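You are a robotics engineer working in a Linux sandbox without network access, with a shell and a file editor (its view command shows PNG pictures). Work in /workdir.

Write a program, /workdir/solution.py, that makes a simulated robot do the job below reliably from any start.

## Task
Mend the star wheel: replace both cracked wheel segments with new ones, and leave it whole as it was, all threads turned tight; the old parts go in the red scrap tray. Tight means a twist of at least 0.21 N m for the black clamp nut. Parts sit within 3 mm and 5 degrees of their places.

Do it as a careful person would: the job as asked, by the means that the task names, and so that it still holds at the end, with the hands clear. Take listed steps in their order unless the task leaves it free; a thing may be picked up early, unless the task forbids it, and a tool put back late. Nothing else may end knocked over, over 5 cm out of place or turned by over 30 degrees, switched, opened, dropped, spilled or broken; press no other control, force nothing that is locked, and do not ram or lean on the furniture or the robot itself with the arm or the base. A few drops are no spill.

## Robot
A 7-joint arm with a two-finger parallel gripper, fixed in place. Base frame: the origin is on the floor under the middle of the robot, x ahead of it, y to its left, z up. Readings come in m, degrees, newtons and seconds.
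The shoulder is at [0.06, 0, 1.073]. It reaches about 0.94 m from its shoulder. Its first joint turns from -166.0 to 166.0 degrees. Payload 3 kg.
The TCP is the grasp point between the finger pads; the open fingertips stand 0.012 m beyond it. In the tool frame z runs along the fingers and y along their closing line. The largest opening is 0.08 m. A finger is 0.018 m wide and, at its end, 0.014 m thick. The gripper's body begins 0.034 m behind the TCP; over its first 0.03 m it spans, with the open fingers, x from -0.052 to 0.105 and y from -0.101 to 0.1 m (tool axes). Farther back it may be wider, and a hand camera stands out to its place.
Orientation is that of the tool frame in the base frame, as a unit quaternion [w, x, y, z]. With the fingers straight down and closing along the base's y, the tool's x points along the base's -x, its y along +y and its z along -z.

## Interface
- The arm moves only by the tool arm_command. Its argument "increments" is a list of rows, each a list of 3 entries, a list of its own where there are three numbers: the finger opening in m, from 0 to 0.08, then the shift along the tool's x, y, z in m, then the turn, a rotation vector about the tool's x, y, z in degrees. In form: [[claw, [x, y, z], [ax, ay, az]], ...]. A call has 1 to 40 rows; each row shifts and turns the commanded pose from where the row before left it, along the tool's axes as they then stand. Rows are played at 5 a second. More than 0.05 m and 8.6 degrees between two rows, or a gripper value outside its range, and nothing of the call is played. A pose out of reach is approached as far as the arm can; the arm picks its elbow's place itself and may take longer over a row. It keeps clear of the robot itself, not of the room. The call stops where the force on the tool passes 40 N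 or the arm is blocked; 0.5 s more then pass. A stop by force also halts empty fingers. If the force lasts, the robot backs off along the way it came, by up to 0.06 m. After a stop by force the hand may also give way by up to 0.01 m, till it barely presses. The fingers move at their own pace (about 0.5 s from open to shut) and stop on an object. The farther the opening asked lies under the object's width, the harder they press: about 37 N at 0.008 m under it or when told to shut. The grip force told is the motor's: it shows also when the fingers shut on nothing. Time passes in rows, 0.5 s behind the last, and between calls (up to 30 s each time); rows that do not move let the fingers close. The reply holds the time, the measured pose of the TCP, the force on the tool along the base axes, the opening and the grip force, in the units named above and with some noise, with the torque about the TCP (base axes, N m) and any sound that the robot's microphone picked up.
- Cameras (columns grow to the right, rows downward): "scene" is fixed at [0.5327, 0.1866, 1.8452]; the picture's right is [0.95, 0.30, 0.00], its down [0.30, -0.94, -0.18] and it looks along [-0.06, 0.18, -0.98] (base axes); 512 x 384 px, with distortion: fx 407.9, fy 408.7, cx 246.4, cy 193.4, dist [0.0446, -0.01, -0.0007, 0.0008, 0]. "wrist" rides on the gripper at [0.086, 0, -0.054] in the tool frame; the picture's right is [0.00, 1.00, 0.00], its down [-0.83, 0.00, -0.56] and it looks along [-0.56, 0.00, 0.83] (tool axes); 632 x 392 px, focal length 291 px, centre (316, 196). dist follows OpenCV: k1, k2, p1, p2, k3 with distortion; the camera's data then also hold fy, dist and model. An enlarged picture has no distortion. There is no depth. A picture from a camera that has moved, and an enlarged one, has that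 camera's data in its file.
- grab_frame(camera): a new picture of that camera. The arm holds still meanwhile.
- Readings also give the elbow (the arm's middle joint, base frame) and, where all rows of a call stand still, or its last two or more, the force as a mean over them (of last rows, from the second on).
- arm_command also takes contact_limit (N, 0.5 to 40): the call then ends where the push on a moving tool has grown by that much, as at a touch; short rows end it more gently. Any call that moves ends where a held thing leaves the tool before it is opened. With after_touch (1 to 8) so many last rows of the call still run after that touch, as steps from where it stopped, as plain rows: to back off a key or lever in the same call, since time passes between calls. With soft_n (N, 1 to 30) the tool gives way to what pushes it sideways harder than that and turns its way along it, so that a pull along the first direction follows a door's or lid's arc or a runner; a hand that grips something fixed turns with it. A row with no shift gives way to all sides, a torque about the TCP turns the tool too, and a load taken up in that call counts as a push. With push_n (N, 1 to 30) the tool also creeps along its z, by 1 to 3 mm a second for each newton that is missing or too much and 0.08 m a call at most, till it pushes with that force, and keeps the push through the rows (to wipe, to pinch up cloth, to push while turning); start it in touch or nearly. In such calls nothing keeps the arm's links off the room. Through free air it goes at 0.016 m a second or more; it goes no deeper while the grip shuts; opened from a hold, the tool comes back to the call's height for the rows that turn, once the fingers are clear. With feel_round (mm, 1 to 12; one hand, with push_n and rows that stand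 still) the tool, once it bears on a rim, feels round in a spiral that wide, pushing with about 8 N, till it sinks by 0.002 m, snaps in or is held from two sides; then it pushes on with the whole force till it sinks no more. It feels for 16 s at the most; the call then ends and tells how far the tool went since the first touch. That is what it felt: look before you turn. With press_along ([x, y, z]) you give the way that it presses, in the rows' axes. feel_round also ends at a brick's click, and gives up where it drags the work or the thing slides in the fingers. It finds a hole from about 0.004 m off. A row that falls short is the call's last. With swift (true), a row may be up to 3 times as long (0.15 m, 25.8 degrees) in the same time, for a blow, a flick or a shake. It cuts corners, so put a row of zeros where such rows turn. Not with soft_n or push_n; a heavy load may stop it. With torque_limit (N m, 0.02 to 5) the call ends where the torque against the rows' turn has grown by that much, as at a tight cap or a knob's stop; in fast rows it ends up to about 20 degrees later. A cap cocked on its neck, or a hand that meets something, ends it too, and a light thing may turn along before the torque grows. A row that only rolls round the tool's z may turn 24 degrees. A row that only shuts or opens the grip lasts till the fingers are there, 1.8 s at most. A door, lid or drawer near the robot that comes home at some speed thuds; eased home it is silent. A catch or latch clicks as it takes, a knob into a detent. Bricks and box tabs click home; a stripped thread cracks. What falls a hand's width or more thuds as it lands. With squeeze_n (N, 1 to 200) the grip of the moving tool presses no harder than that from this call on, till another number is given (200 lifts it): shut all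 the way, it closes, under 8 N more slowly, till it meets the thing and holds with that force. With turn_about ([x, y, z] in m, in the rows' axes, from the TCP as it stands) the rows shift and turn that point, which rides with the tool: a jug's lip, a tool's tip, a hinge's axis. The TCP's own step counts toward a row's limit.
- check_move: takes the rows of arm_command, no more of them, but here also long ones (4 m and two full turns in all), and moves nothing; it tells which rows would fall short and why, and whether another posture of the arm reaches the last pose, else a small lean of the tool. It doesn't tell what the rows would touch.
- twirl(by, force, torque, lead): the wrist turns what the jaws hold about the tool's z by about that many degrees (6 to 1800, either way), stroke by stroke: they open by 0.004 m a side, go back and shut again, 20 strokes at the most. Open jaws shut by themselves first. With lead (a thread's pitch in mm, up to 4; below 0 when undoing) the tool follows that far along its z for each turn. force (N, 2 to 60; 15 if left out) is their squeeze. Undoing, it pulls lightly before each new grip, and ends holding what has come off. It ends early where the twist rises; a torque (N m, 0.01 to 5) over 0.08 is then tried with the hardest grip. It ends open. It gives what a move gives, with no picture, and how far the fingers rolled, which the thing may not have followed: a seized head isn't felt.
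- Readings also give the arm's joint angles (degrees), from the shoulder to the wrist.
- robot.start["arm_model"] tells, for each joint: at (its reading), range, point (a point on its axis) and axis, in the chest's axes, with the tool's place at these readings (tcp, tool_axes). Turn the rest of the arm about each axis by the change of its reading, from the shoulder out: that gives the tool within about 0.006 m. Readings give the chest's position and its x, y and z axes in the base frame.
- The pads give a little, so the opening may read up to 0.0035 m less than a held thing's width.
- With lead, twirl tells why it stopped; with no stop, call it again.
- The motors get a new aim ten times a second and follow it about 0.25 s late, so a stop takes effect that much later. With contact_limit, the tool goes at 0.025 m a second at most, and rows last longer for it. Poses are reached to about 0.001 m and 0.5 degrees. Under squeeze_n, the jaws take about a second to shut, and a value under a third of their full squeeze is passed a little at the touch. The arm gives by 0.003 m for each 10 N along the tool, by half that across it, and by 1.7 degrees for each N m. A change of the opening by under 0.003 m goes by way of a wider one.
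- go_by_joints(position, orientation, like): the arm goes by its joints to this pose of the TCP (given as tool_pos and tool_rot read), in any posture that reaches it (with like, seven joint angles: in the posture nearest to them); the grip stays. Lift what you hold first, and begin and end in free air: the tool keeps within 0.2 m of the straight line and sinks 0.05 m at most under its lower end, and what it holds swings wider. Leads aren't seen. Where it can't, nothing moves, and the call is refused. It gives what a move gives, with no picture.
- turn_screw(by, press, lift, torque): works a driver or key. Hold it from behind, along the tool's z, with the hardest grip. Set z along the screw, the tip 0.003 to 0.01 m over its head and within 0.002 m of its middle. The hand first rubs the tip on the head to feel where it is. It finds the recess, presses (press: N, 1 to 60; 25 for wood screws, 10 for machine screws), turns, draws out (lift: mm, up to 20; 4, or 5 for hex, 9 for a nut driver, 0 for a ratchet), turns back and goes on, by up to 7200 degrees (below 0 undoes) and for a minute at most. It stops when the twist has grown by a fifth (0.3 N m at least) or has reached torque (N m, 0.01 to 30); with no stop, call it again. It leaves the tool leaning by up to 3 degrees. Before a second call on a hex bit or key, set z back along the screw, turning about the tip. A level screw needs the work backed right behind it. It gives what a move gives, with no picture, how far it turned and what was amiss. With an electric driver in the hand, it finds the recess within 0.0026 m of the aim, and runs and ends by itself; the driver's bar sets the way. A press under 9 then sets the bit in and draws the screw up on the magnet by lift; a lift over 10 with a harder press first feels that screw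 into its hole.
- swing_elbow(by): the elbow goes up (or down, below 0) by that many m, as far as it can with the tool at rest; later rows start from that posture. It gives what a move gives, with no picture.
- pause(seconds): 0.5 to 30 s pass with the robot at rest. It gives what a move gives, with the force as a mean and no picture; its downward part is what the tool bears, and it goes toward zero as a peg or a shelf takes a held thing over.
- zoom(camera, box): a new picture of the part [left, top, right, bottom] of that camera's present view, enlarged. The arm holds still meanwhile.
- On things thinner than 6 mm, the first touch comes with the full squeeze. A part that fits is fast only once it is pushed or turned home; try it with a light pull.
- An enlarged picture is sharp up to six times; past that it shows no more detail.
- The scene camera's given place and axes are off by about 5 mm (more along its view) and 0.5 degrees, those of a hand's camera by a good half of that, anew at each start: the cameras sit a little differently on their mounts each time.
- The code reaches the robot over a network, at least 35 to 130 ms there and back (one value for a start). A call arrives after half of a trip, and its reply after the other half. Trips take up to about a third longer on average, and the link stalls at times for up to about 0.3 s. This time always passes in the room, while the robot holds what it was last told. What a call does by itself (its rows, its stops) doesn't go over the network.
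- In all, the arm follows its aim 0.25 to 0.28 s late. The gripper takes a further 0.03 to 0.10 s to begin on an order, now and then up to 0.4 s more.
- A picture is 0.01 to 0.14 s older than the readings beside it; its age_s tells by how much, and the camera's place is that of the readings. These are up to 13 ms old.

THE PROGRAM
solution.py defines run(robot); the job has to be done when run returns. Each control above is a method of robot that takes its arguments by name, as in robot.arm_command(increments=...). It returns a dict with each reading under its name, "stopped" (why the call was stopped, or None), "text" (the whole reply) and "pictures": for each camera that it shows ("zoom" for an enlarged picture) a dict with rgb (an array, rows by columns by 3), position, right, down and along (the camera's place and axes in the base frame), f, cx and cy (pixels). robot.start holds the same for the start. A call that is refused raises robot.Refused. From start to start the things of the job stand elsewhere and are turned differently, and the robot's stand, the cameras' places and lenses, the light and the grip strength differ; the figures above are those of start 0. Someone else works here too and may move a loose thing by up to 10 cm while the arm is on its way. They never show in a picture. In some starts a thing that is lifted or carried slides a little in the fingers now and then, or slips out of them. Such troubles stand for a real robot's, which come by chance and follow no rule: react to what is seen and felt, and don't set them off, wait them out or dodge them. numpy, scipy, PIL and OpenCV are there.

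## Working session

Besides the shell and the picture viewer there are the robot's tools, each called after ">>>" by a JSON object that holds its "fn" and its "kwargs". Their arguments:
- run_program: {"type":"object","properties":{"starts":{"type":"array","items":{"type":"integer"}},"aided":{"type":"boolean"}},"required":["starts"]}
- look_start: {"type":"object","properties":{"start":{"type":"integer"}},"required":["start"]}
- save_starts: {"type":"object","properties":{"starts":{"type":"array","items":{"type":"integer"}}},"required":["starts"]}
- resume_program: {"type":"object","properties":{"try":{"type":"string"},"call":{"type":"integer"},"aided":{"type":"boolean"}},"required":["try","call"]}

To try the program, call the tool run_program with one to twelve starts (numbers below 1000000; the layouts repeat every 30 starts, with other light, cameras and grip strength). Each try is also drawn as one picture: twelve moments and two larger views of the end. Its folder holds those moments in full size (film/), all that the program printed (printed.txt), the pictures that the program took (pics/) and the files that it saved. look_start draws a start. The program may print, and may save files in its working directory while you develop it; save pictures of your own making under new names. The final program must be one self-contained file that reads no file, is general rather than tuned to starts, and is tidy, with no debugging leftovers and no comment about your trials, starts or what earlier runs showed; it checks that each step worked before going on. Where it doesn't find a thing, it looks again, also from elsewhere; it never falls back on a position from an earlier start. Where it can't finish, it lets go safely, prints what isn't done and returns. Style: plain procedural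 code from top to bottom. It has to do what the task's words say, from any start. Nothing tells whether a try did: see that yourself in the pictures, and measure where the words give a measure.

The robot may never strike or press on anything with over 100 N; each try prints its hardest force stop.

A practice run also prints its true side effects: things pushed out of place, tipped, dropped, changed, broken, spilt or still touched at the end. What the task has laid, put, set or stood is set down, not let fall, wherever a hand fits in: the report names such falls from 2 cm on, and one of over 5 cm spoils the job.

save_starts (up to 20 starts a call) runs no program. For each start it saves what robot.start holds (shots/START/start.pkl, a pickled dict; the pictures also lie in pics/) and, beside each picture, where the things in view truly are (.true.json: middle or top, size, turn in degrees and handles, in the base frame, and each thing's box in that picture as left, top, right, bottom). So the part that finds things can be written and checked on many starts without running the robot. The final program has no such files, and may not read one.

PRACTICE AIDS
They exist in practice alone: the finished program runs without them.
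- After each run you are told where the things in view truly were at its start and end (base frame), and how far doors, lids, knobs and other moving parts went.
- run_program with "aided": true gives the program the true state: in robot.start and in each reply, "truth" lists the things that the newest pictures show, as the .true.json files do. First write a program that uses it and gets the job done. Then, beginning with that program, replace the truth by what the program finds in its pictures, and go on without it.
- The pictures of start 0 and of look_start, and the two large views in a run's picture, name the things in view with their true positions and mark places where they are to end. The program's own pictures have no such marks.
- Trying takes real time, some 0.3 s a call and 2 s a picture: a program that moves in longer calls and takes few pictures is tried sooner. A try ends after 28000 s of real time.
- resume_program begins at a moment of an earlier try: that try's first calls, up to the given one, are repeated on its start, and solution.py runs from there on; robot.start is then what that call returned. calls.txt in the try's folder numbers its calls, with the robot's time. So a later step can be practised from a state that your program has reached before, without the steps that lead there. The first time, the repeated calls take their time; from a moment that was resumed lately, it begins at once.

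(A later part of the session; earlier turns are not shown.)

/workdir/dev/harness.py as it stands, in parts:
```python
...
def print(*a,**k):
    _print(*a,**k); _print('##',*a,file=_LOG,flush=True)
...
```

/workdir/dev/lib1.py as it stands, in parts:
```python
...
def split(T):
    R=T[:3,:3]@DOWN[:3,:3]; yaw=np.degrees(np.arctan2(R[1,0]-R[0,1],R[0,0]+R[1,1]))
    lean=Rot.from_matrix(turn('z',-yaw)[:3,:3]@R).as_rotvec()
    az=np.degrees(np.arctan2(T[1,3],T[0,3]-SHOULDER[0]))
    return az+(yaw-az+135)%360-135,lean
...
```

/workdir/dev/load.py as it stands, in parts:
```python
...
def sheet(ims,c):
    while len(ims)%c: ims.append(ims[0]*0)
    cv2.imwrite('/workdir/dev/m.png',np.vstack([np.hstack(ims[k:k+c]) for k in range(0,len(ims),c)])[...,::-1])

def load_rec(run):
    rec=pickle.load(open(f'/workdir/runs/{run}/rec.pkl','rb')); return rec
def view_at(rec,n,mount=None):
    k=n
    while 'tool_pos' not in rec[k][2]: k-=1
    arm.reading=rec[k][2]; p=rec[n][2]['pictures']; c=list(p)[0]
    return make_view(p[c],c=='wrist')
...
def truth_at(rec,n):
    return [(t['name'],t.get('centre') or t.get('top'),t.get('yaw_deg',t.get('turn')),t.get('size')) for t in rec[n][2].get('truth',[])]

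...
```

```bash
cd /workdir; for s in 0 27; do echo "=== $s"; grep -n "^# locate\|^##\|^# grasp\|^# seat\|^[A-Z]" runs/040_start$s/log.txt | cut -c1-230 | tail -40; done; cat dev/lg.py; cat dev/drops.py; cat dev/build.py
```

```text
=== 0
236:# grasp plate wheel [0.    0.    0.045] [ 0.  0. -1.] [0. 0.] [0.5691 0.4279 0.8182]
247:## DROP plate [0.455 0.52  0.894]
249:## The plate slipped out.
270:# locate plate 5 [0.8597] [0.391  0.5595 0.7516] [-0.1742  0.0578  0.983 ]
303:# locate segment 5 [0.0395 0.1603] [0.6149 0.3235 0.7619] [-0.0306 -0.6344  0.7724]
304:# grasp plate askew [0.    0.    0.045] [ 0.  0. -1.] [0. 0.] [0.391  0.5595 0.7549]
326:## Looking for the plate.
343:# locate plate 4 [0.8842 0.8876] [0.1476 0.7668 0.741 ] [-0.0172  0.014   0.9998]
344:# grasp plate bench [0.    0.    0.045] [ 0.  0. -1.] [0. 0.] [0.1475 0.7667 0.7402]
369:# grasp cracked segment wheel [0.0816 0.     0.015 ] [ 0.  0. -1.] [0. 0.] [0.5691 0.4279 0.8022]
374:## Looking for the cracked segment.
393:# locate cracked segment 5 [0.6011 0.6036] [0.4702 0.5187 0.739 ] [-0.0035  0.0087  1.    ]
394:# grasp cracked segment bench [0.1159 0.0311 0.015 ] [ 0.  0. -1.] [0. 0.] [0.5316 0.456  0.7402]
428:## The cracked segment slipped out.
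444:## Looking for the cracked segment.
515:## Stopped because the cracked segment was not found again. Not done: put the cracked segments in the tray; fit the new segments and the plate; put the nuts back and tighten them; check the result.
=== 27
244:# grasp plate wheel [0.    0.    0.045] [ 0.  0. -1.] [0. 0.] [0.4631 0.3924 0.8179]
257:## DROP plate [0.431 0.422 0.899]
259:## The plate slipped out.
280:# locate plate 5 [0.8713] [0.3433 0.4997 0.7761] [-0.3377  0.2701  0.9016]
305:# locate segment 5 [0.165] [0.532  0.3746 0.8102] [ 0.5328 -0.138   0.8349]
306:# grasp plate askew [0.    0.    0.045] [ 0.  0. -1.] [0. 0.] [0.3433 0.4997 0.7761]
328:## Looking for the plate.
347:# locate plate 5 [0.8499 0.8676] [0.1456 0.6897 0.7399] [-0.0236 -0.0018  0.9997]
348:# grasp plate bench [0.    0.    0.045] [ 0.  0. -1.] [0. 0.] [0.1457 0.6895 0.7399]
374:# grasp cracked segment wheel [0.0816 0.     0.015 ] [ 0.  0. -1.] [0. 0.] [0.4631 0.3924 0.8019]
379:## Looking for the cracked segment.
394:# locate cracked segment 5 [0.5345] [0.3641 0.4712 0.7548] [ 0.0287 -0.0003  0.9996]
395:# grasp cracked segment askew [0.1159 0.0311 0.015 ] [ 0.  0. -1.] [-0.0052  0.0193] [0.4306 0.4135 0.7528]
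423:## Looking for the cracked segment.
510:## Stopped because the cracked segment was not found again. Not done: put the cracked segments in the tray; fit the new segments and the plate; put the nuts back and tighten them; check the result.
import sys,re
# lg.py RUN FROM TO : compact log
L=open(f'/workdir/runs/{sys.argv[1]}/log.txt').read().split('\n'); a,b=int(sys.argv[2]),int(sys.argv[3]); n=0
for l in L:
    m=re.match(r'(\d+) ',l)
    if m: n=int(m[1])
    if a<=n<=b:
        l=re.sub(r'^(\d+) \S*?mend/',r'\1 ',l).replace("'contact_limit'",'cl').replace("'torque_limit'",'tl').replace("{'camera': 'wrist'}",'').replace(', ',',')
        l=re.sub(r"\{'squeeze_n': \d+\}|'squeeze_n': \d+,",'',l).replace('the force on the tool changed by as much as was asked; the commanded pose now lies on the r','touch'); l=re.sub(r'^(\d+) (\S+)',lambda m:m[1]+' '+'/'.join(m[2].split('/')[-3:]),l)
        print(l[:int(sys.argv[4]) if len(sys.argv)>4 else 200])


# ======== injected drops (development only) ========
_play0, _take0 = play, take_hold
_D = {'rows': None, 'rng': None, 'n': 0, 'per': {}}
_P, _SEED, _KINDS, _MAX = 0.7, 11, ("plate", "segment"), 4
def take_hold(part, grasp):
    _take0(part, grasp)
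    if _D['rng'] is None: _D['rng'] = np.random.default_rng(_SEED + int(world.wheel[0, 3] * 1e6))
    r = _D['rng']; k = _D['per'].get(id(part), 0)
    _D['rows'] = int(r.integers(4, 32)) if r.random() < _P / (1 + 1.5 * k) and _D['n'] < _MAX and part.kind in _KINDS and part.place != 'askew' else None
def play(steps, **options):
    if arm.held and _D['rows'] is not None and is_holding():
        if len(steps) <= _D['rows']: _D['rows'] -= len(steps)
        elif 'contact_limit' in options and options['contact_limit'] < 15 and steps[-1][1][2, 3] < arm.aim[2, 3]: _D['rows'] = None
        else:
            k = _D['rows']; _D['rows'] = None; _D['n'] += 1; _D['per'][id(arm.held)] = _D['per'].get(id(arm.held), 0) + 1
            rest = (steps[k:] + [steps[-1]] * 2)[:2]
            print('DROP', arm.held.name, np.round(rest[0][1][:3, 3], 3))
            _play0(steps[:k] + [(arm.held.grasp.width + 0.012, p) for _, p in rest] + [(arm.held.grasp.width + 0.012, rest[-1][1])] * 2 + [(0.0, rest[-1][1])])
            arm.aim = tool(); return False
    return _play0(steps, **options)
import sys,glob,re
# build.py [clean] [x=extra.py] [replay=TRY:CALL]
a=sys.argv[1:]; s=''.join(open(f).read() for f in sorted(glob.glob('/workdir/src/[a-z]_*.py')))
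if 'clean' in a:
    s=''.join(l for l in s.splitlines(True) if not l.lstrip().startswith('dbg(')).rstrip()+'\n'
else:
    for x in a:
        if x.startswith('x='): s+=open(x[2:]).read()
    rp=[x[7:].split(':') for x in a if x.startswith('replay=')]
    s+='\n_REPLAY=%r\n'%((f'/workdir/runs/{rp[0][0]}/rec.pkl',int(rp[0][1])) if rp else None,)+open('/workdir/dev/harness.py').read()
open('/workdir/solution.py','w').write(s)
```

```bash
cd /workdir; sed -n 394,520p runs/040_start0/log.txt | cut -c1-220 | grep -v "^# refine"; ls runs/040_start0; cat dev/load.py
```

```text
# grasp cracked segment bench [0.1159 0.0311 0.015 ] [ 0.  0. -1.] [0. 0.] [0.5316 0.456  0.7402]
308 mend/scrap/bring/pick_up/grip 1 {'squeeze_n': 25} t 643.1 [0.5283, 0.5117, 0.9606] F [-1.0, -0.1, -0.2] T 0.01 w 0.0413 0 
309 mend/scrap/bring/pick_up/travel 35 {'squeeze_n': 25} t 650.8 [0.4282, 0.5176, 0.8304] F [-0.4, 0.5, -0.7] T -0.04 w 0.0413 0 
310 mend/scrap/bring/pick_up/confirm/look grab_frame {'camera': 'wrist'} 
311 mend/scrap/bring/pick_up/move 2 {'squeeze_n': 25} t 651.9 [0.427, 0.5183, 0.7853] F [0.4, -0.4, 0.8] T 0.03 w 0.0413 0 
312 mend/scrap/bring/pick_up/settle/move 1 {'squeeze_n': 25} t 652.7 [0.4284, 0.5169, 0.7849] F [-0.2, 0.6, -0.2] T 0.0 w 0.0413 0 
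313 mend/scrap/bring/pick_up/settle/move 1 {'squeeze_n': 25} t 653.6 [0.4285, 0.5158, 0.785] F [0.3, -0.6, -0.2] T 0.0 w 0.0413 0 
314 mend/scrap/bring/pick_up/settle/move 1 {'squeeze_n': 25} t 654.4 [0.4282, 0.5174, 0.785] F [-0.2, 0.4, -0.3] T -0.03 w 0.0413 0 
315 mend/scrap/bring/pick_up/settle/move 1 {'squeeze_n': 25} t 655.2 [0.4283, 0.5169, 0.7858] F [-0.3, 0.8, -0.3] T 0.01 w 0.0413 0 
316 mend/scrap/bring/pick_up/move 6 {'squeeze_n': 25, 'contact_limit': 5} t 657.0 [0.4276, 0.5157, 0.755] F [-1.0, 0.5, -0.1] T 0.0 w 0.0413 0 
317 mend/scrap/bring/pick_up/grip 1 {'squeeze_n': 25} t 658.2 [0.4276, 0.5158, 0.7552] F [-0.2, -0.6, 2.5] T -0.04 w 0.03 22 
318 mend/scrap/bring/pick_up/lift/move 2 {'squeeze_n': 200, 'contact_limit': 15} t 659.3 [0.4286, 0.516, 0.7585] F [0.0, 0.6, -0.8] T 0.01 w 0.0299 37 
319 mend/scrap/bring/pick_up/lift/move 7 {'squeeze_n': 200, 'contact_limit': 15} t 661.3 [0.4271, 0.5159, 0.7929] F [-0.8, -0.5, -4.7] T -0.05 w 0.0299 37 
320 mend/scrap/bring/park/carry_over/travel 28 {'squeeze_n': 200} t 667.6 [0.3599, 0.7116, 0.8244] F [0.5, -0.7, -1.8] T 0.02 w 0.0298 36 
321 mend/scrap/bring/park/carry_over/check_in_hand/look grab_frame {'camera': 'wrist'} 
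# in hand segment 0.24 17 [ 5.7225  0.0411 -6.7507] [ 0.4121 14.63    1.2042]
# in hand segment 0.49 40 [-0.1916 -9.1953 -1.1742] [ -7.3342  20.2263 -12.7159]
322 mend/scrap/bring/park/set_down 16 {'squeeze_n': 200, 'contact_limit': 4} t 670.5 [0.3603, 0.7116, 0.7839] F [0.8, 0.1, -1.5] T 0.01 w 0.0298 36 ['stopped in row 6: the force on the tool changed by as much as was aske
323 mend/scrap/bring/park/set_down/move 3 {'squeeze_n': 200} t 671.8 [0.3593, 0.7111, 0.8266] F [-0.8, 0.4, -1.3] T -0.03 w 0.0298 36 
324 mend/scrap/bring/park/carry_over/travel 16 {'squeeze_n': 200} t 675.7 [0.3694, 0.529, 0.8258] F [-0.1, 0.4, -0.7] T 0.02 w 0.0298 36 
325 mend/scrap/bring/park/carry_over/check_in_hand/look grab_frame {'camera': 'wrist'} 
# in hand segment 0.28 18 [ 5.0659  0.0267 -6.2069] [ 0.2025 13.0501  0.9899]
# in hand segment 0.39 27 [ 0.7933 -8.8722 -2.2373] [ -6.0361  16.4684 -10.0928]
326 mend/scrap/bring/park/set_down 16 {'squeeze_n': 200, 'contact_limit': 4} t 678.7 [0.37, 0.5296, 0.7831] F [-0.1, 0.2, -0.4] T -0.01 w 0.0298 36 ['stopped in row 6: the force on the tool changed by as much as was aske
327 mend/scrap/bring/park/set_down/move 3 {'squeeze_n': 200} t 679.9 [0.3695, 0.5298, 0.8251] F [1.2, -0.4, -1.4] T -0.01 w 0.0298 36 
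328 mend/scrap/bring/park/carry_over/travel 40 {'squeeze_n': 200} t 688.7 [0.7228, 0.1312, 0.8726] F [-0.3, -0.6, -0.8] T 0.0 w 0.0298 36 
329 mend/scrap/bring/park/carry_over/travel 17 {'squeeze_n': 200} t 692.8 [0.8404, -0.0029, 0.8274] F [0.5, -0.9, -2.1] T -0.01 w 0.0298 36 
330 mend/scrap/bring/park/carry_over/check_in_hand/look grab_frame {'camera': 'wrist'} 
# in hand segment 0.26 19 [ 5.8335  0.0352 -6.9369] [ 0.2223 12.3345  0.9908]
# in hand segment 0.49 41 [  0.7482 -10.1692  -2.1895] [ -8.0088  18.5142 -13.7524]
331 mend/scrap/bring/park/set_down 16 {'squeeze_n': 200, 'contact_limit': 4} t 695.9 [0.8406, -0.0026, 0.7808] F [0.1, -1.0, -1.8] T 0.02 w 0.0298 36 ['stopped in row 7: the force on the tool changed by as much as was as
332 mend/scrap/bring/park/set_down/move 3 {'squeeze_n': 200} t 697.1 [0.8442, 0.0002, 0.8261] F [0.3, 0.3, -0.5] T 0.05 w 0.0299 0 
333 mend/scrap/bring/park/carry_over/travel 13 {'squeeze_n': 200} t 698.3 [0.8408, -0.008, 0.8256] F [0.7, -0.1, 0.7] T -0.03 w 0.0 26 ['stopped in row 3: the held thing left the tool; the commanded pose is now the measu
## The cracked segment slipped out.
334 mend/scrap/bring/recover/move 3 {'squeeze_n': 200} t 699.5 [0.8409, -0.007, 0.8849] F [-0.7, -0.2, -0.5] T 0.01 w 0.0 26 
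335 mend/scrap/bring/recover/grip 1 {'squeeze_n': 25} t 700.9 [0.8411, -0.0073, 0.8853] F [-0.8, -1.3, -0.1] T 0.0 w 0.0798 0 
336 mend/scrap/bring/recover/loose_segments/look_round/look_from/travel 17 {'squeeze_n': 25} t 705.4 [0.5451, 0.45, 0.9569] F [-0.7, -1.0, 0.5] T 0.03 w 0.0798 0 
337 mend/scrap/bring/recover/loose_segments/look_round/look_from/look grab_frame {'camera': 'wrist'} 
338 mend/scrap/bring/recover/loose_segments/look_round/look_from/travel 12 {'squeeze_n': 25} t 708.6 [0.5392, 0.4177, 0.9589] F [-1.0, -0.7, -0.7] T 0.03 w 0.0798 0 
339 mend/scrap/bring/recover/loose_segments/look_round/look_from/look grab_frame {'camera': 'wrist'} 
340 mend/scrap/bring/recover/loose_segments/look_round/look_from/travel 12 {'squeeze_n': 25} t 711.7 [0.5649, 0.3981, 0.9593] F [0.0, -0.3, 0.0] T 0.02 w 0.0798 0 
341 mend/scrap/bring/recover/loose_segments/look_round/look_from/look grab_frame {'camera': 'wrist'} 
342 mend/scrap/bring/recover/loose_segments/look_round/look_from/travel 12 {'squeeze_n': 25} t 714.9 [0.5928, 0.4138, 0.959] F [-0.8, -0.2, -0.1] T 0.01 w 0.0798 0 
343 mend/scrap/bring/recover/loose_segments/look_round/look_from/look grab_frame {'camera': 'wrist'} 
344 mend/scrap/bring/recover/loose_segments/look_round/look_from/travel 12 {'squeeze_n': 25} t 718.0 [0.5915, 0.4444, 0.9595] F [-0.3, -0.2, -0.4] T -0.02 w 0.0798 0 
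345 mend/scrap/bring/recover/loose_segments/look_round/look_from/look grab_frame {'camera': 'wrist'} 
## Looking for the cracked segment.
346 mend/scrap/bring/recover/find_again/<genexpr>/likely_spots/look_from/travel 36 {'squeeze_n': 25} t 726.9 [0.7791, 0.2158, 1.0694] F [-0.1, 0.4, -0.6] T 0.01 w 0.0798 0 
347 mend/scrap/bring/recover/find_again/<genexpr>/likely_spots/look_from/look grab_frame {'camera': 'wrist'} 
348 mend/scrap/bring/recover/find_again/<genexpr>/likely_spots/look_from/travel 15 {'squeeze_n': 25} t 732.5 [0.6859, 0.1235, 1.0689] F [-0.8, -0.1, 0.3] T 0.03 w 0.0798 0 
349 mend/scrap/bring/recover/find_again/<genexpr>/likely_spots/look_from/look grab_frame {'camera': 'wrist'} 
350 mend/scrap/bring/recover/find_again/<genexpr>/likely_spots/look_from/travel 15 {'squeeze_n': 25} t 738.3 [0.6369, 0.2152, 1.0689] F [0.1, -0.1, -0.7] T 0.01 w 0.0798 0 
351 mend/scrap/bring/recover/find_again/<genexpr>/likely_spots/look_from/look grab_frame {'camera': 'wrist'} 
352 mend/scrap/bring/recover/find_again/<genexpr>/likely_spots/look_from/travel 26 {'squeeze_n': 25} t 746.4 [0.6239, 0.4839, 1.0685] F [-0.5, 0.2, 0.7] T 0.02 w 0.0798 0 
353 mend/scrap/bring/recover/find_again/<genexpr>/likely_spots/look_from/look grab_frame {'camera': 'wrist'} 
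354 mend/scrap/bring/recover/find_again/<genexpr>/likely_spots/look_from/travel 15 {'squeeze_n': 25} t 752.3 [0.4754, 0.3361, 1.0681] F [-0.9, 0.3, 0.4] T -0.01 w 0.0798 0 
355 mend/scrap/bring/recover/find_again/<genexpr>/likely_spots/look_from/look grab_frame {'camera': 'wrist'} 
356 mend/scrap/bring/recover/find_again/<genexpr>/likely_spots/look_from/travel 26 {'squeeze_n': 25} t 760.6 [0.6017, 0.4638, 1.0681] F [0.2, -0.7, 0.6] T 0.0 w 0.0798 0 
357 mend/scrap/bring/recover/find_again/<genexpr>/likely_spots/look_from/look grab_frame {'camera': 'wrist'} 
358 mend/scrap/bring/recover/find_again/<genexpr>/likely_spots/look_from/travel 15 {'squeeze_n': 25} t 766.9 [0.6233, 0.4847, 1.0685] F [-0.2, 0.5, -0.2] T -0.01 w 0.0798 0 
359 mend/scrap/bring/recover/find_again/<genexpr>/likely_spots/look_from/look grab_frame {'camera': 'wrist'} 
360 mend/scrap/bring/recover/find_again/<genexpr>/likely_spots/look_from/travel 15 {'squeeze_n': 25} t 771.8 [0.2645, 0.5495, 1.0659] F [0.5, -0.9, 0.2] T 0.01 w 0.0798 0 
361 mend/scrap/bring/recover/find_again/<genexpr>/likely_spots/look_from/look grab_frame {'camera': 'wrist'} 
362 mend/scrap/bring/recover/find_again/<genexpr>/likely_spots/look_from/travel 26 {'squeeze_n': 25} t 779.0 [0.3904, 0.6763, 1.0669] F [0.5, 0.2, 0.1] T 0.03 w 0.0798 0 
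363 mend/scrap/bring/recover/find_again/<genexpr>/likely_spots/look_from/look grab_frame {'camera': 'wrist'} 
364 mend/scrap/bring/recover/find_again/<genexpr>/likely_spots/look_from/travel 15 {'squeeze_n': 25} t 784.0 [0.355, 0.642, 1.0672] F [-0.3, -0.4, 0.1] T -0.01 w 0.0798 0 
365 mend/scrap/bring/recover/find_again/<genexpr>/likely_spots/look_from/look grab_frame {'camera': 'wrist'} 
366 mend/scrap/bring/recover/find_again/<genexpr>/likely_spots/look_from/travel 15 {'squeeze_n': 25} t 788.8 [0.1214, 0.6902, 1.0652] F [-0.3, 0.1, 0.1] T -0.01 w 0.0798 0 
367 mend/scrap/bring/recover/find_again/<genexpr>/likely_spots/look_from/look grab_frame {'camera': 'wrist'} 
## Stopped because the cracked segment was not found again. Not done: put the cracked segments in the tray; fit the new segments and the plate; put the nuts back and tighten them; check the result.
368 stand_down/grip 1 {'squeeze_n': 25} t 796.0 [0.1214, 0.6902, 1.0652] F [0.9, -1.2, -0.3] T 0.0 w 0.0798 0 
369 stand_down/move 8 {'squeeze_n': 25, 'contact_limit': 10} t 799.8 [0.1217, 0.6907, 1.1462] F [0.2, 0.6, -0.9] T 0.01 w 0.0798 0 
calls.txt
film
film.png
log.txt
pics
printed.txt
rec.pkl
solution.py
import sys,pickle,json,time,glob
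import numpy as np
exec(''.join(open(f).read() for f in sorted(glob.glob('/workdir/src/[a-z]_*.py'))))
np.set_printoptions(precision=3,suppress=True,linewidth=200)
def dbg(*a): print('#',*a,end=' ')
def yawof(T): return np.degrees(np.arctan2(T[1,0],T[0,0]))
def load_survey(s,run='016'):
    d=pickle.load(open(f'/workdir/runs/{run}_start{s}/survey.pkl','rb')); rec=pickle.load(open(f'/workdir/runs/{run}_start{s}/rec.pkl','rb'))
    world.wheel=d['W']; arm.mount=d['mount']; world.things=[]; arm.held=None
    add_thing('stand',world.wheel,place='fixed')
    for a in SLOT_ANGLES: add_thing('segment',slot_pose(a),place='wheel')
    add_thing('plate',plate_seat(),place='wheel')
    for a in STUD_ANGLES: add_thing('nut',nut_seat(a),place='wheel')
    tr={}
    for _,_,r in rec:
        for t in r.get('truth',[]):
            if 'centre' in t: tr[t['name'],tuple(t['centre'])]=t
    return [SimpleNamespace(**v) for v in d['cal']],{k:SimpleNamespace(**v) for k,v in d['sweep']},list(tr.values())
def V(run,tag):
    out=[]
    for t,v in pickle.load(open(f'/workdir/runs/{run}/views.pkl','rb')):
        if t==tag:
            arm.reading=v; k=list(v['pictures'])[0]; out.append(make_view(v['pictures'][k],True))
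    return out
def overlay(view,kind,pose,things=(),S=3,span=6,size=(640,480),box=None):
    tc=inv(eye(view))@pose; free=uncovered(view,things)
    P,m,n,c=find_edges(kind,view,tc,free,span)
    im=(view.rgb/255)**0.7*255*(0.75+0.25*free[...,None]); im=cv2.resize(im,None,fx=S,fy=S,interpolation=cv2.INTER_CUBIC).clip(0,255).astype(np.uint8)
    q=(pixels(view,apply(tc,P))+0.5)*S
    for a,b in zip(q,(m+0.5)*S):
        cv2.circle(im,tuple(a.astype(int).tolist()),1,(255,255,0),-1); cv2.circle(im,tuple(b.astype(int).tolist()),1,(255,0,255),-1)
    if box is None:
        q=(project(view,body_points(kind,pose)))*S; lo=np.maximum(q.min(0)-30,0).astype(int); hi=(q.max(0)+30).astype(int)
    else: lo,hi=np.array(box[:2])*S,np.array(box[2:])*S
    im=im[lo[1]:hi[1],lo[0]:hi[0]]; k=min(size[0]/im.shape[1],size[1]/im.shape[0]); im=cv2.resize(im,None,fx=k,fy=k,interpolation=cv2.INTER_AREA)
    out=np.zeros((size[1],size[0],3),np.uint8); out[:im.shape[0],:im.shape[1]]=im[:size[1],:size[0]]; return out
def sheet(ims,c):
    while len(ims)%c: ims.append(ims[0]*0)
    cv2.imwrite('/workdir/dev/m.png',np.vstack([np.hstack(ims[k:k+c]) for k in range(0,len(ims),c)])[...,::-1])

def load_rec(run):
    rec=pickle.load(open(f'/workdir/runs/{run}/rec.pkl','rb')); return rec
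def view_at(rec,n,mount=None):
    k=n
    while 'tool_pos' not in rec[k][2]: k-=1
    arm.reading=rec[k][2]; p=rec[n][2]['pictures']; c=list(p)[0]
    return make_view(p[c],c=='wrist')
class Replay:
    class Refused(Exception): pass
    class Done(BaseException): pass
    def __init__(s,rec,upto): s.rec=rec; s.n=0; s.upto=upto; s.start=rec[0][2]
    def __getattr__(s,name):
        def call(**kw):
            s.n+=1
            if s.n>s.upto: raise Replay.Done()
            assert s.rec[s.n][0]==name,(s.n,name,s.rec[s.n][0]); return s.rec[s.n][2]
        return call
def replay(run_,upto):
    rec=load_rec(run_)
    try: run(Replay(rec,upto))
    except Replay.Done: pass
    return rec
def truth_at(rec,n):
    return [(t['name'],t.get('centre') or t.get('top'),t.get('yaw_deg',t.get('turn')),t.get('size')) for t in rec[n][2].get('truth',[])]

def true_pose(t):
    n=t['name']; c=t['centre']; y=t['yaw']
    if 'segment' in n: return shift(c[0],c[1],c[2]-0.008)@turn('z',y+90)@shift(-0.085)
    if 'plate' in n: return shift(c[0],c[1],c[2]-0.028)@turn('z',y+90)
    if 'nut' in n: return shift(c[0],c[1],c[2]-0.01)@turn('z',y+90)
    if 'tray' in n: return shift(c[0],c[1],0.74)@turn('z',y+90)
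    if 'leaflet' in n: return shift(c[0],c[1],0.74)@turn('z',y+90)@shift(-0.0965)
def layout(s,stripped=True):
    tr={}
    for f in glob.glob(f'/workdir/shots/{s}/pics/*.true.json'):
        d=json.load(open(f)); d=d if isinstance(d,list) else d.get('things',d)
        for t in d:
            if 'centre' in t: tr[t['name'],tuple(t['centre'])]=t
    tr=list(tr.values()); P=true_pose([t for t in tr if 'plate' in t['name']][0])
    world.wheel=raised(P,-0.016); world.things=[]; arm.held=None
    add_thing('stand',world.wheel,'fixed')
    segs={a:add_thing('segment',slot_pose(a),'wheel') for a in ((0,270) if stripped else SLOT_ANGLES)}
    world.tray=add_thing('tray',world.wheel@shift(0,-0.3,BENCH))
    try: LF=json.load(open('/workdir/dev/leaflets.json'))
    except FileNotFoundError: LF={}
    if str(s) in LF: add_thing('leaflet',true_pose(LF[str(s)]))
    return [add_thing('segment',true_pose(t),name='new segment') for t in tr if t['name'].startswith('blue') and t['centre'][2]<0.76]
```

```bash
cd /workdir; sed -n 394,445p runs/040_start27/log.txt | cut -c1-260 | grep -v "^# refine"; cat runs/040_start27/printed.txt | tail
```

```text
# locate cracked segment 5 [0.5345] [0.3641 0.4712 0.7548] [ 0.0287 -0.0003  0.9996]
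# grasp cracked segment askew [0.1159 0.0311 0.015 ] [ 0.  0. -1.] [-0.0052  0.0193] [0.4306 0.4135 0.7528]
319 mend/scrap/bring/pick_up/grip 1 {'squeeze_n': 25} t 640.6 [0.42, 0.4773, 0.9601] F [0.1, 0.1, 0.1] T 0.0 w 0.0418 0 
320 mend/scrap/bring/pick_up/travel 35 {'squeeze_n': 25} t 648.3 [0.3251, 0.4664, 0.8463] F [-0.3, -1.0, 0.5] T 0.01 w 0.0418 0 
321 mend/scrap/bring/pick_up/move 2 {'squeeze_n': 25} t 649.3 [0.3228, 0.4679, 0.8017] F [-0.4, 0.1, -1.0] T -0.02 w 0.0418 0 
322 mend/scrap/bring/pick_up/settle/move 1 {'squeeze_n': 25} t 650.1 [0.3236, 0.4657, 0.8006] F [-0.2, -0.1, -0.5] T 0.03 w 0.0418 0 
323 mend/scrap/bring/pick_up/settle/move 1 {'squeeze_n': 25} t 650.9 [0.3248, 0.4651, 0.8006] F [0.3, 0.4, -0.1] T 0.01 w 0.0418 0 
324 mend/scrap/bring/pick_up/settle/move 1 {'squeeze_n': 25} t 651.7 [0.3236, 0.4655, 0.8015] F [0.5, -0.5, 0.2] T -0.03 w 0.0418 0 
325 mend/scrap/bring/pick_up/settle/move 1 {'squeeze_n': 25} t 652.5 [0.3244, 0.4653, 0.8004] F [-0.1, 0.6, 0.0] T -0.03 w 0.0418 0 
326 mend/scrap/bring/pick_up/settle/move 1 {'squeeze_n': 25} t 653.2 [0.3244, 0.4653, 0.8003] F [0.7, 0.3, -0.7] T 0.03 w 0.0418 0 
327 mend/scrap/bring/pick_up/settle/move 1 {'squeeze_n': 25} t 654.0 [0.323, 0.466, 0.8026] F [-0.3, 0.4, 0.2] T -0.01 w 0.0418 0 
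328 mend/scrap/bring/pick_up/move 6 {'squeeze_n': 25, 'contact_limit': 5} t 655.8 [0.3232, 0.4673, 0.7719] F [0.9, -0.6, 0.1] T -0.01 w 0.0418 0 
329 mend/scrap/bring/pick_up/grip 1 {'squeeze_n': 25} t 657.0 [0.3232, 0.4673, 0.7718] F [-0.1, 0.6, 1.2] T -0.01 w 0.0302 22 
330 mend/scrap/bring/pick_up/lift/move 2 {'squeeze_n': 200, 'contact_limit': 15} t 658.0 [0.3229, 0.467, 0.7753] F [-0.3, -0.2, -1.5] T 0.0 w 0.0302 37 
331 mend/scrap/bring/pick_up/lift/move 4 {'squeeze_n': 200, 'contact_limit': 8} t 659.4 [0.3179, 0.4871, 0.775] F [0.4, -0.1, -1.3] T -0.02 w 0.0302 37 
332 mend/scrap/bring/pick_up/lift/move 7 {'squeeze_n': 200, 'contact_limit': 15} t 661.3 [0.3175, 0.4855, 0.811] F [0.0, -0.4, -0.2] T 0.0 w 0.0302 38 
333 mend/scrap/bring/park/carry_over/travel 32 {'squeeze_n': 200} t 668.4 [0.1599, 0.5023, 0.8259] F [0.0, 0.8, -2.5] T -0.02 w 0.0302 37 
334 mend/scrap/bring/park/carry_over/check_in_hand/look grab_frame {'camera': 'wrist'} 
# in hand segment 0.8 36 [-0.7926 -0.152   0.5236] [-0.8752 -0.7397  0.4305]
335 mend/scrap/bring/park/set_down 16 {'squeeze_n': 200, 'contact_limit': 4} t 671.9 [0.1616, 0.5032, 0.7677] F [-0.2, -0.1, -0.2] T 0.0 w 0.0302 38 ['stopped in row 9: the force on the tool changed by as much as was asked; the commanded pose now lies on the r
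336 mend/scrap/bring/park/set_down/move 3 {'squeeze_n': 200} t 673.1 [0.1594, 0.5001, 0.8241] F [0.0, -1.3, -1.5] T -0.03 w 0.0302 38 
337 mend/scrap/bring/park/carry_over/travel 40 {'squeeze_n': 200} t 681.9 [0.6058, 0.1981, 0.8693] F [-0.1, 0.6, -0.5] T -0.01 w 0.0302 38 
338 mend/scrap/bring/park/carry_over/travel 24 {'squeeze_n': 200} t 687.4 [0.8399, 0.0421, 0.8271] F [0.2, 1.1, -0.7] T -0.02 w 0.0302 37 
339 mend/scrap/bring/park/carry_over/check_in_hand/look grab_frame {'camera': 'wrist'} 
# in hand segment 0.8 36 [ 0.127  -0.0214  0.0808] [ 0.0809 -0.0808  0.0597]
340 mend/scrap/bring/park/set_down 16 {'squeeze_n': 200, 'contact_limit': 4} t 692.1 [0.8408, 0.0418, 0.7557] F [0.0, -0.7, 0.4] T 0.01 w 0.0302 38 ['stopped in row 15: the force on the tool changed by as much as was asked; the commanded pose now lies on the r
341 mend/scrap/bring/park/set_down/let_go/grip 1 {'squeeze_n': 25} t 693.1 [0.8408, 0.0418, 0.7557] F [-0.4, 0.0, -0.2] T 0.0 w 0.0412 0 
342 mend/scrap/bring/park/set_down/let_go/move 4 {'squeeze_n': 25} t 694.5 [0.8422, 0.0438, 0.7802] F [0.4, 0.2, -1.1] T 0.02 w 0.0412 0 
343 mend/scrap/bring/park/set_down/let_go/move 2 {'squeeze_n': 25} t 695.5 [0.8408, 0.0423, 0.8297] F [-0.9, 0.2, 0.1] T 0.01 w 0.0412 0 
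## Looking for the cracked segment.
344 mend/scrap/bring/park/find_again/<genexpr>/likely_spots/look_from/travel 12 {'squeeze_n': 25} t 699.0 [0.6766, 0.1813, 1.0687] F [0.9, -0.8, -0.3] T -0.01 w 0.0412 0 
345 mend/scrap/bring/park/find_again/<genexpr>/likely_spots/look_from/look grab_frame {'camera': 'wrist'} 
346 mend/scrap/bring/park/find_again/<genexpr>/likely_spots/look_from/travel 15 {'squeeze_n': 25} t 704.6 [0.5843, 0.088, 1.0694] F [-0.2, -0.3, 0.1] T 0.03 w 0.0412 0 
347 mend/scrap/bring/park/find_again/<genexpr>/likely_spots/look_from/look grab_frame {'camera': 'wrist'} 
348 mend/scrap/bring/park/find_again/<genexpr>/likely_spots/look_from/travel 15 {'squeeze_n': 25} t 710.3 [0.5346, 0.18, 1.07] F [0.0, 0.1, -0.2] T 0.02 w 0.0412 0 
349 mend/scrap/bring/park/find_again/<genexpr>/likely_spots/look_from/look grab_frame {'camera': 'wrist'} 
DROP plate [0.431 0.422 0.899]
The plate slipped out.
Looking for the plate.
Looking for the cracked segment.
Looking for the cracked segment.
Stopped because the cracked segment was not found again. Not done: put the cracked segments in the tray; fit the new segments and the plate; put the nuts back and tighten them; check the result.
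```

```bash
cd /workdir; cat > /tmp/a.py <<'E'
exec(open('/workdir/dev/load.py').read())
rec=load_rec('040_start27')
for n in (335,340): print(rec[n][2]['text'][:900]); print()
print(truth_at(rec,334))
ims=[]
for n in (334,339):
    v=view_at(rec,n); ims.append(cv2.resize(v.rgb.astype(np.uint8),None,fx=1.2,fy=1.2))
rec=load_rec('040_start0')
for n in (310,321):
    v=view_at(rec,n); ims.append(cv2.resize(v.rgb.astype(np.uint8),None,fx=1.2,fy=1.2))
sheet(ims,2)
E
python3 /tmp/a.py
```

```text
clock: 671.9
tool_pos: [0.1616, 0.5032, 0.7677]
tool_rot: [-0.004, 0.865, -0.501, 0.008]
contact_force: [-0.2, -0.1, -0.2]
ft_torque: [-0.03, -0.12, 0.0]
width: 0.0302
grip_force: 37.5
joint angles: [66.7, 29.1, 9.8, 132.2, -17.5, 19.8, -28.0]
elbow: [0.1368, 0.2132, 1.3116]
joints allow a turn about the tool's z of: [200.0, -210.0]
chest position: [0.0, 0.0002, 1.073]
chest axes: [[1.0, 0.0, 0.0], [0.0, 1.0, 0.0], [0.0, 0.0, 1.0]]
stopped in row 9: the force on the tool changed by as much as was asked; the commanded pose now lies on the row's line, as far along as the tool got

clock: 692.1
tool_pos: [0.8408, 0.0418, 0.7557]
tool_rot: [-0.004, -0.005, 1.0, -0.007]
contact_force: [0.0, -0.7, 0.4]
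ft_torque: [0.07, 0.05, 0.01]
width: 0.0302
grip_force: 37.7
joint angles: [10.3, 72.3, -13.9, 50.1, 14.6, 59.5, -2.2]
elbow: [0.3854, 0.0382, 1.0935]
joints allow a turn about the tool's z of: [130.0, -220.0]
chest position: [0.0, 0.0002, 1.073]
chest axes: [[1.0, 0.0, 0.0], [0.0, 1.0, 0.0], [0.0, 0.0, 1.0]]
stopped in row 15: the force on the tool changed by as much as was asked; the commanded pose now lies on the row's line, as far along as the tool got

[('blue wheel segment', [0.523, 0.452, 0.81], None, [0.183, 0.086, 0.016]), ('blue wheel segment', [0.369, 0.584, 0.748], None, [0.183, 0.086, 0.016]), ('blue wheel segment', [0.249, 0.459, 0.748], None, [0.183, 0.086, 0.016]), ('blue wheel segment', [0.523, 0.333, 0.81], None, [0.183, 0.086, 0.016]), ('round clamp plate', [0.146, 0.69, 0.768], None, [0.155, 0.155, 0.056]), ('cracked wheel segment', [0.122, 0.526, 0.819], None, [0.183, 0.086, 0.016]), ('cracked wheel segment', [0.403, 0.333, 0.81], None, [0.183, 0.086, 0.016])]
```

View /workdir/dev/m.png

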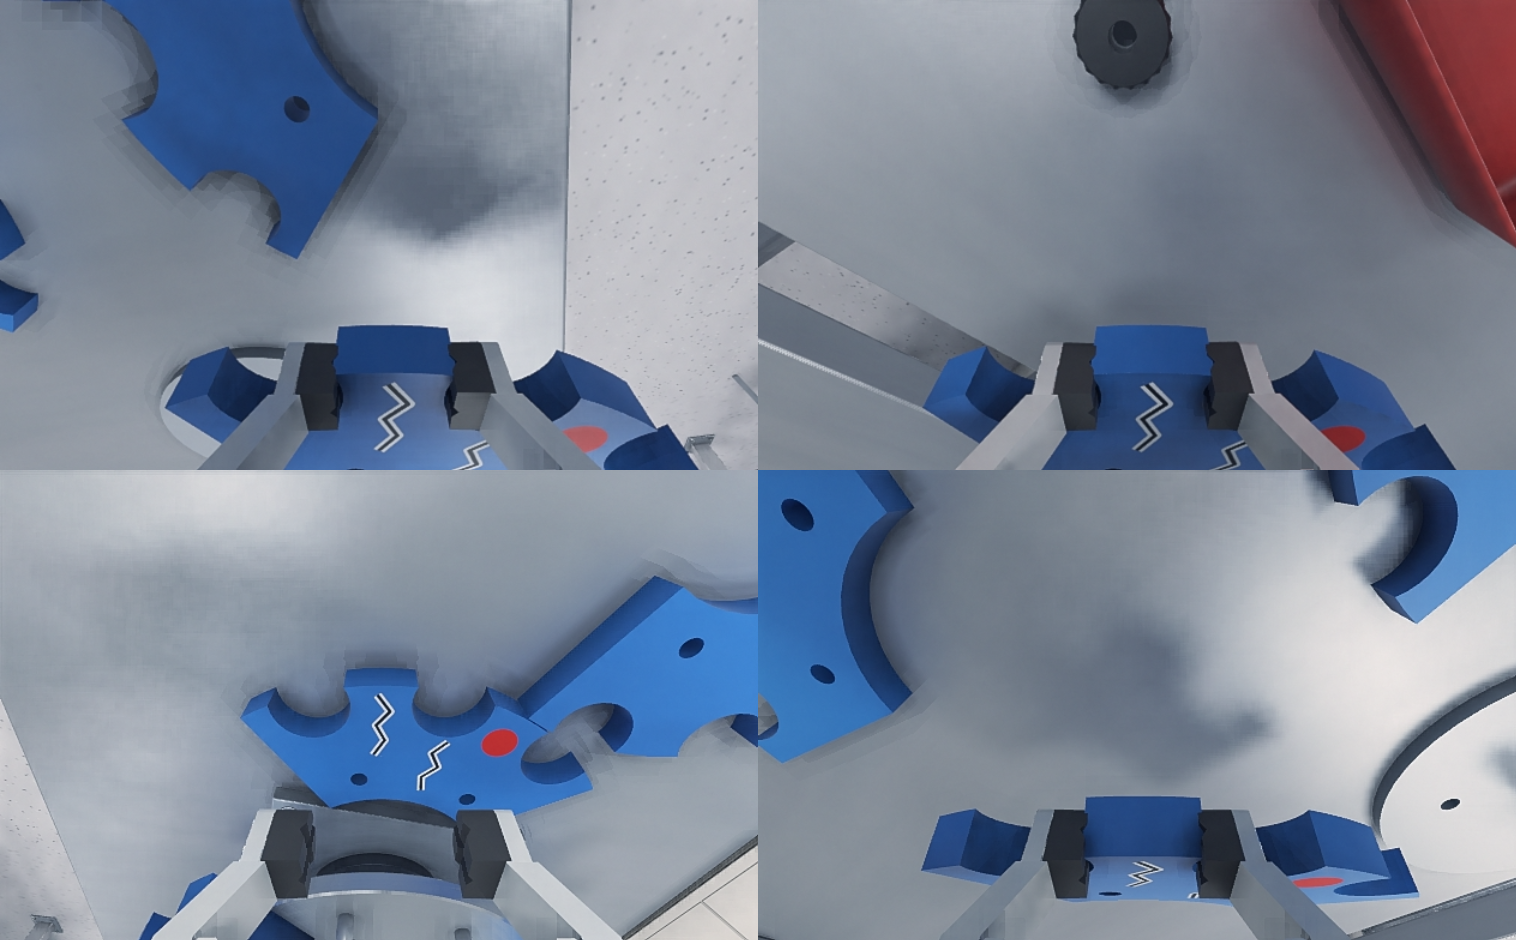

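```bash
cd /workdir; cat > /tmp/a.py <<'E'
import glob,json,collections
c=collections.defaultdict(set)
for f in glob.glob('/workdir/shots/*/pics/*.true.json'):
    d=json.load(open(f)); d=d if isinstance(d,list) else d.get('things',d)
    for t in d: c[t['name']].add(int(f.split('/')[3]))
for k,v in c.items(): print(k,len(v),sorted(v))
E
python3 /tmp/a.py; ls runs/040_start27/film; python3 - <<'E'
exec(open('/workdir/dev/load.py').read())
rec=load_rec('040_start27')
ims=[]
idx=[n for n,r in enumerate(rec) if r[0]=='grab_frame']
print(idx)
sel=[i for i in idx if 344<=i<=400][:12]
for n in sel:
    v=view_at(rec,n); im=v.rgb.astype(np.uint8).copy(); im=cv2.resize(im,(505,313)); cv2.putText(im,str(n),(5,20),0,0.7,(255,255,0),2); ims.append(im)
sheet(ims,3)
E
```

```text
blue wheel segment 30 [0, 1, 2, 3, 4, 5, 6, 7, 8, 9, 10, 11, 12, 13, 14, 15, 16, 17, 18, 19, 20, 21, 22, 23, 24, 25, 26, 27, 28, 29]
round clamp plate 30 [0, 1, 2, 3, 4, 5, 6, 7, 8, 9, 10, 11, 12, 13, 14, 15, 16, 17, 18, 19, 20, 21, 22, 23, 24, 25, 26, 27, 28, 29]
black clamp nut 30 [0, 1, 2, 3, 4, 5, 6, 7, 8, 9, 10, 11, 12, 13, 14, 15, 16, 17, 18, 19, 20, 21, 22, 23, 24, 25, 26, 27, 28, 29]
cracked wheel segment 30 [0, 1, 2, 3, 4, 5, 6, 7, 8, 9, 10, 11, 12, 13, 14, 15, 16, 17, 18, 19, 20, 21, 22, 23, 24, 25, 26, 27, 28, 29]
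red scrap tray 30 [0, 1, 2, 3, 4, 5, 6, 7, 8, 9, 10, 11, 12, 13, 14, 15, 16, 17, 18, 19, 20, 21, 22, 23, 24, 25, 26, 27, 28, 29]
leaflet 2 [19, 28]
00_0s.png
01_35s.png
02_58s.png
03_100s.png
04_131s.png
05_189s.png
06_235s.png
07_332s.png
08_415s.png
09_581s.png
10_687s.png
11_777s.png
[1, 2, 4, 5, 7, 9, 11, 13, 15, 17, 19, 21, 23, 82, 87, 147, 152, 206, 211, 214, 227, 229, 231, 233, 235, 237, 239, 241, 243, 245, 247, 249, 251, 253, 255, 270, 276, 278, 280, 282, 284, 287, 300, 305, 308, 310, 312, 314, 316, 318, 334, 339, 345, 347, 349, 351, 353, 355, 357, 359, 361, 363, 365]
```

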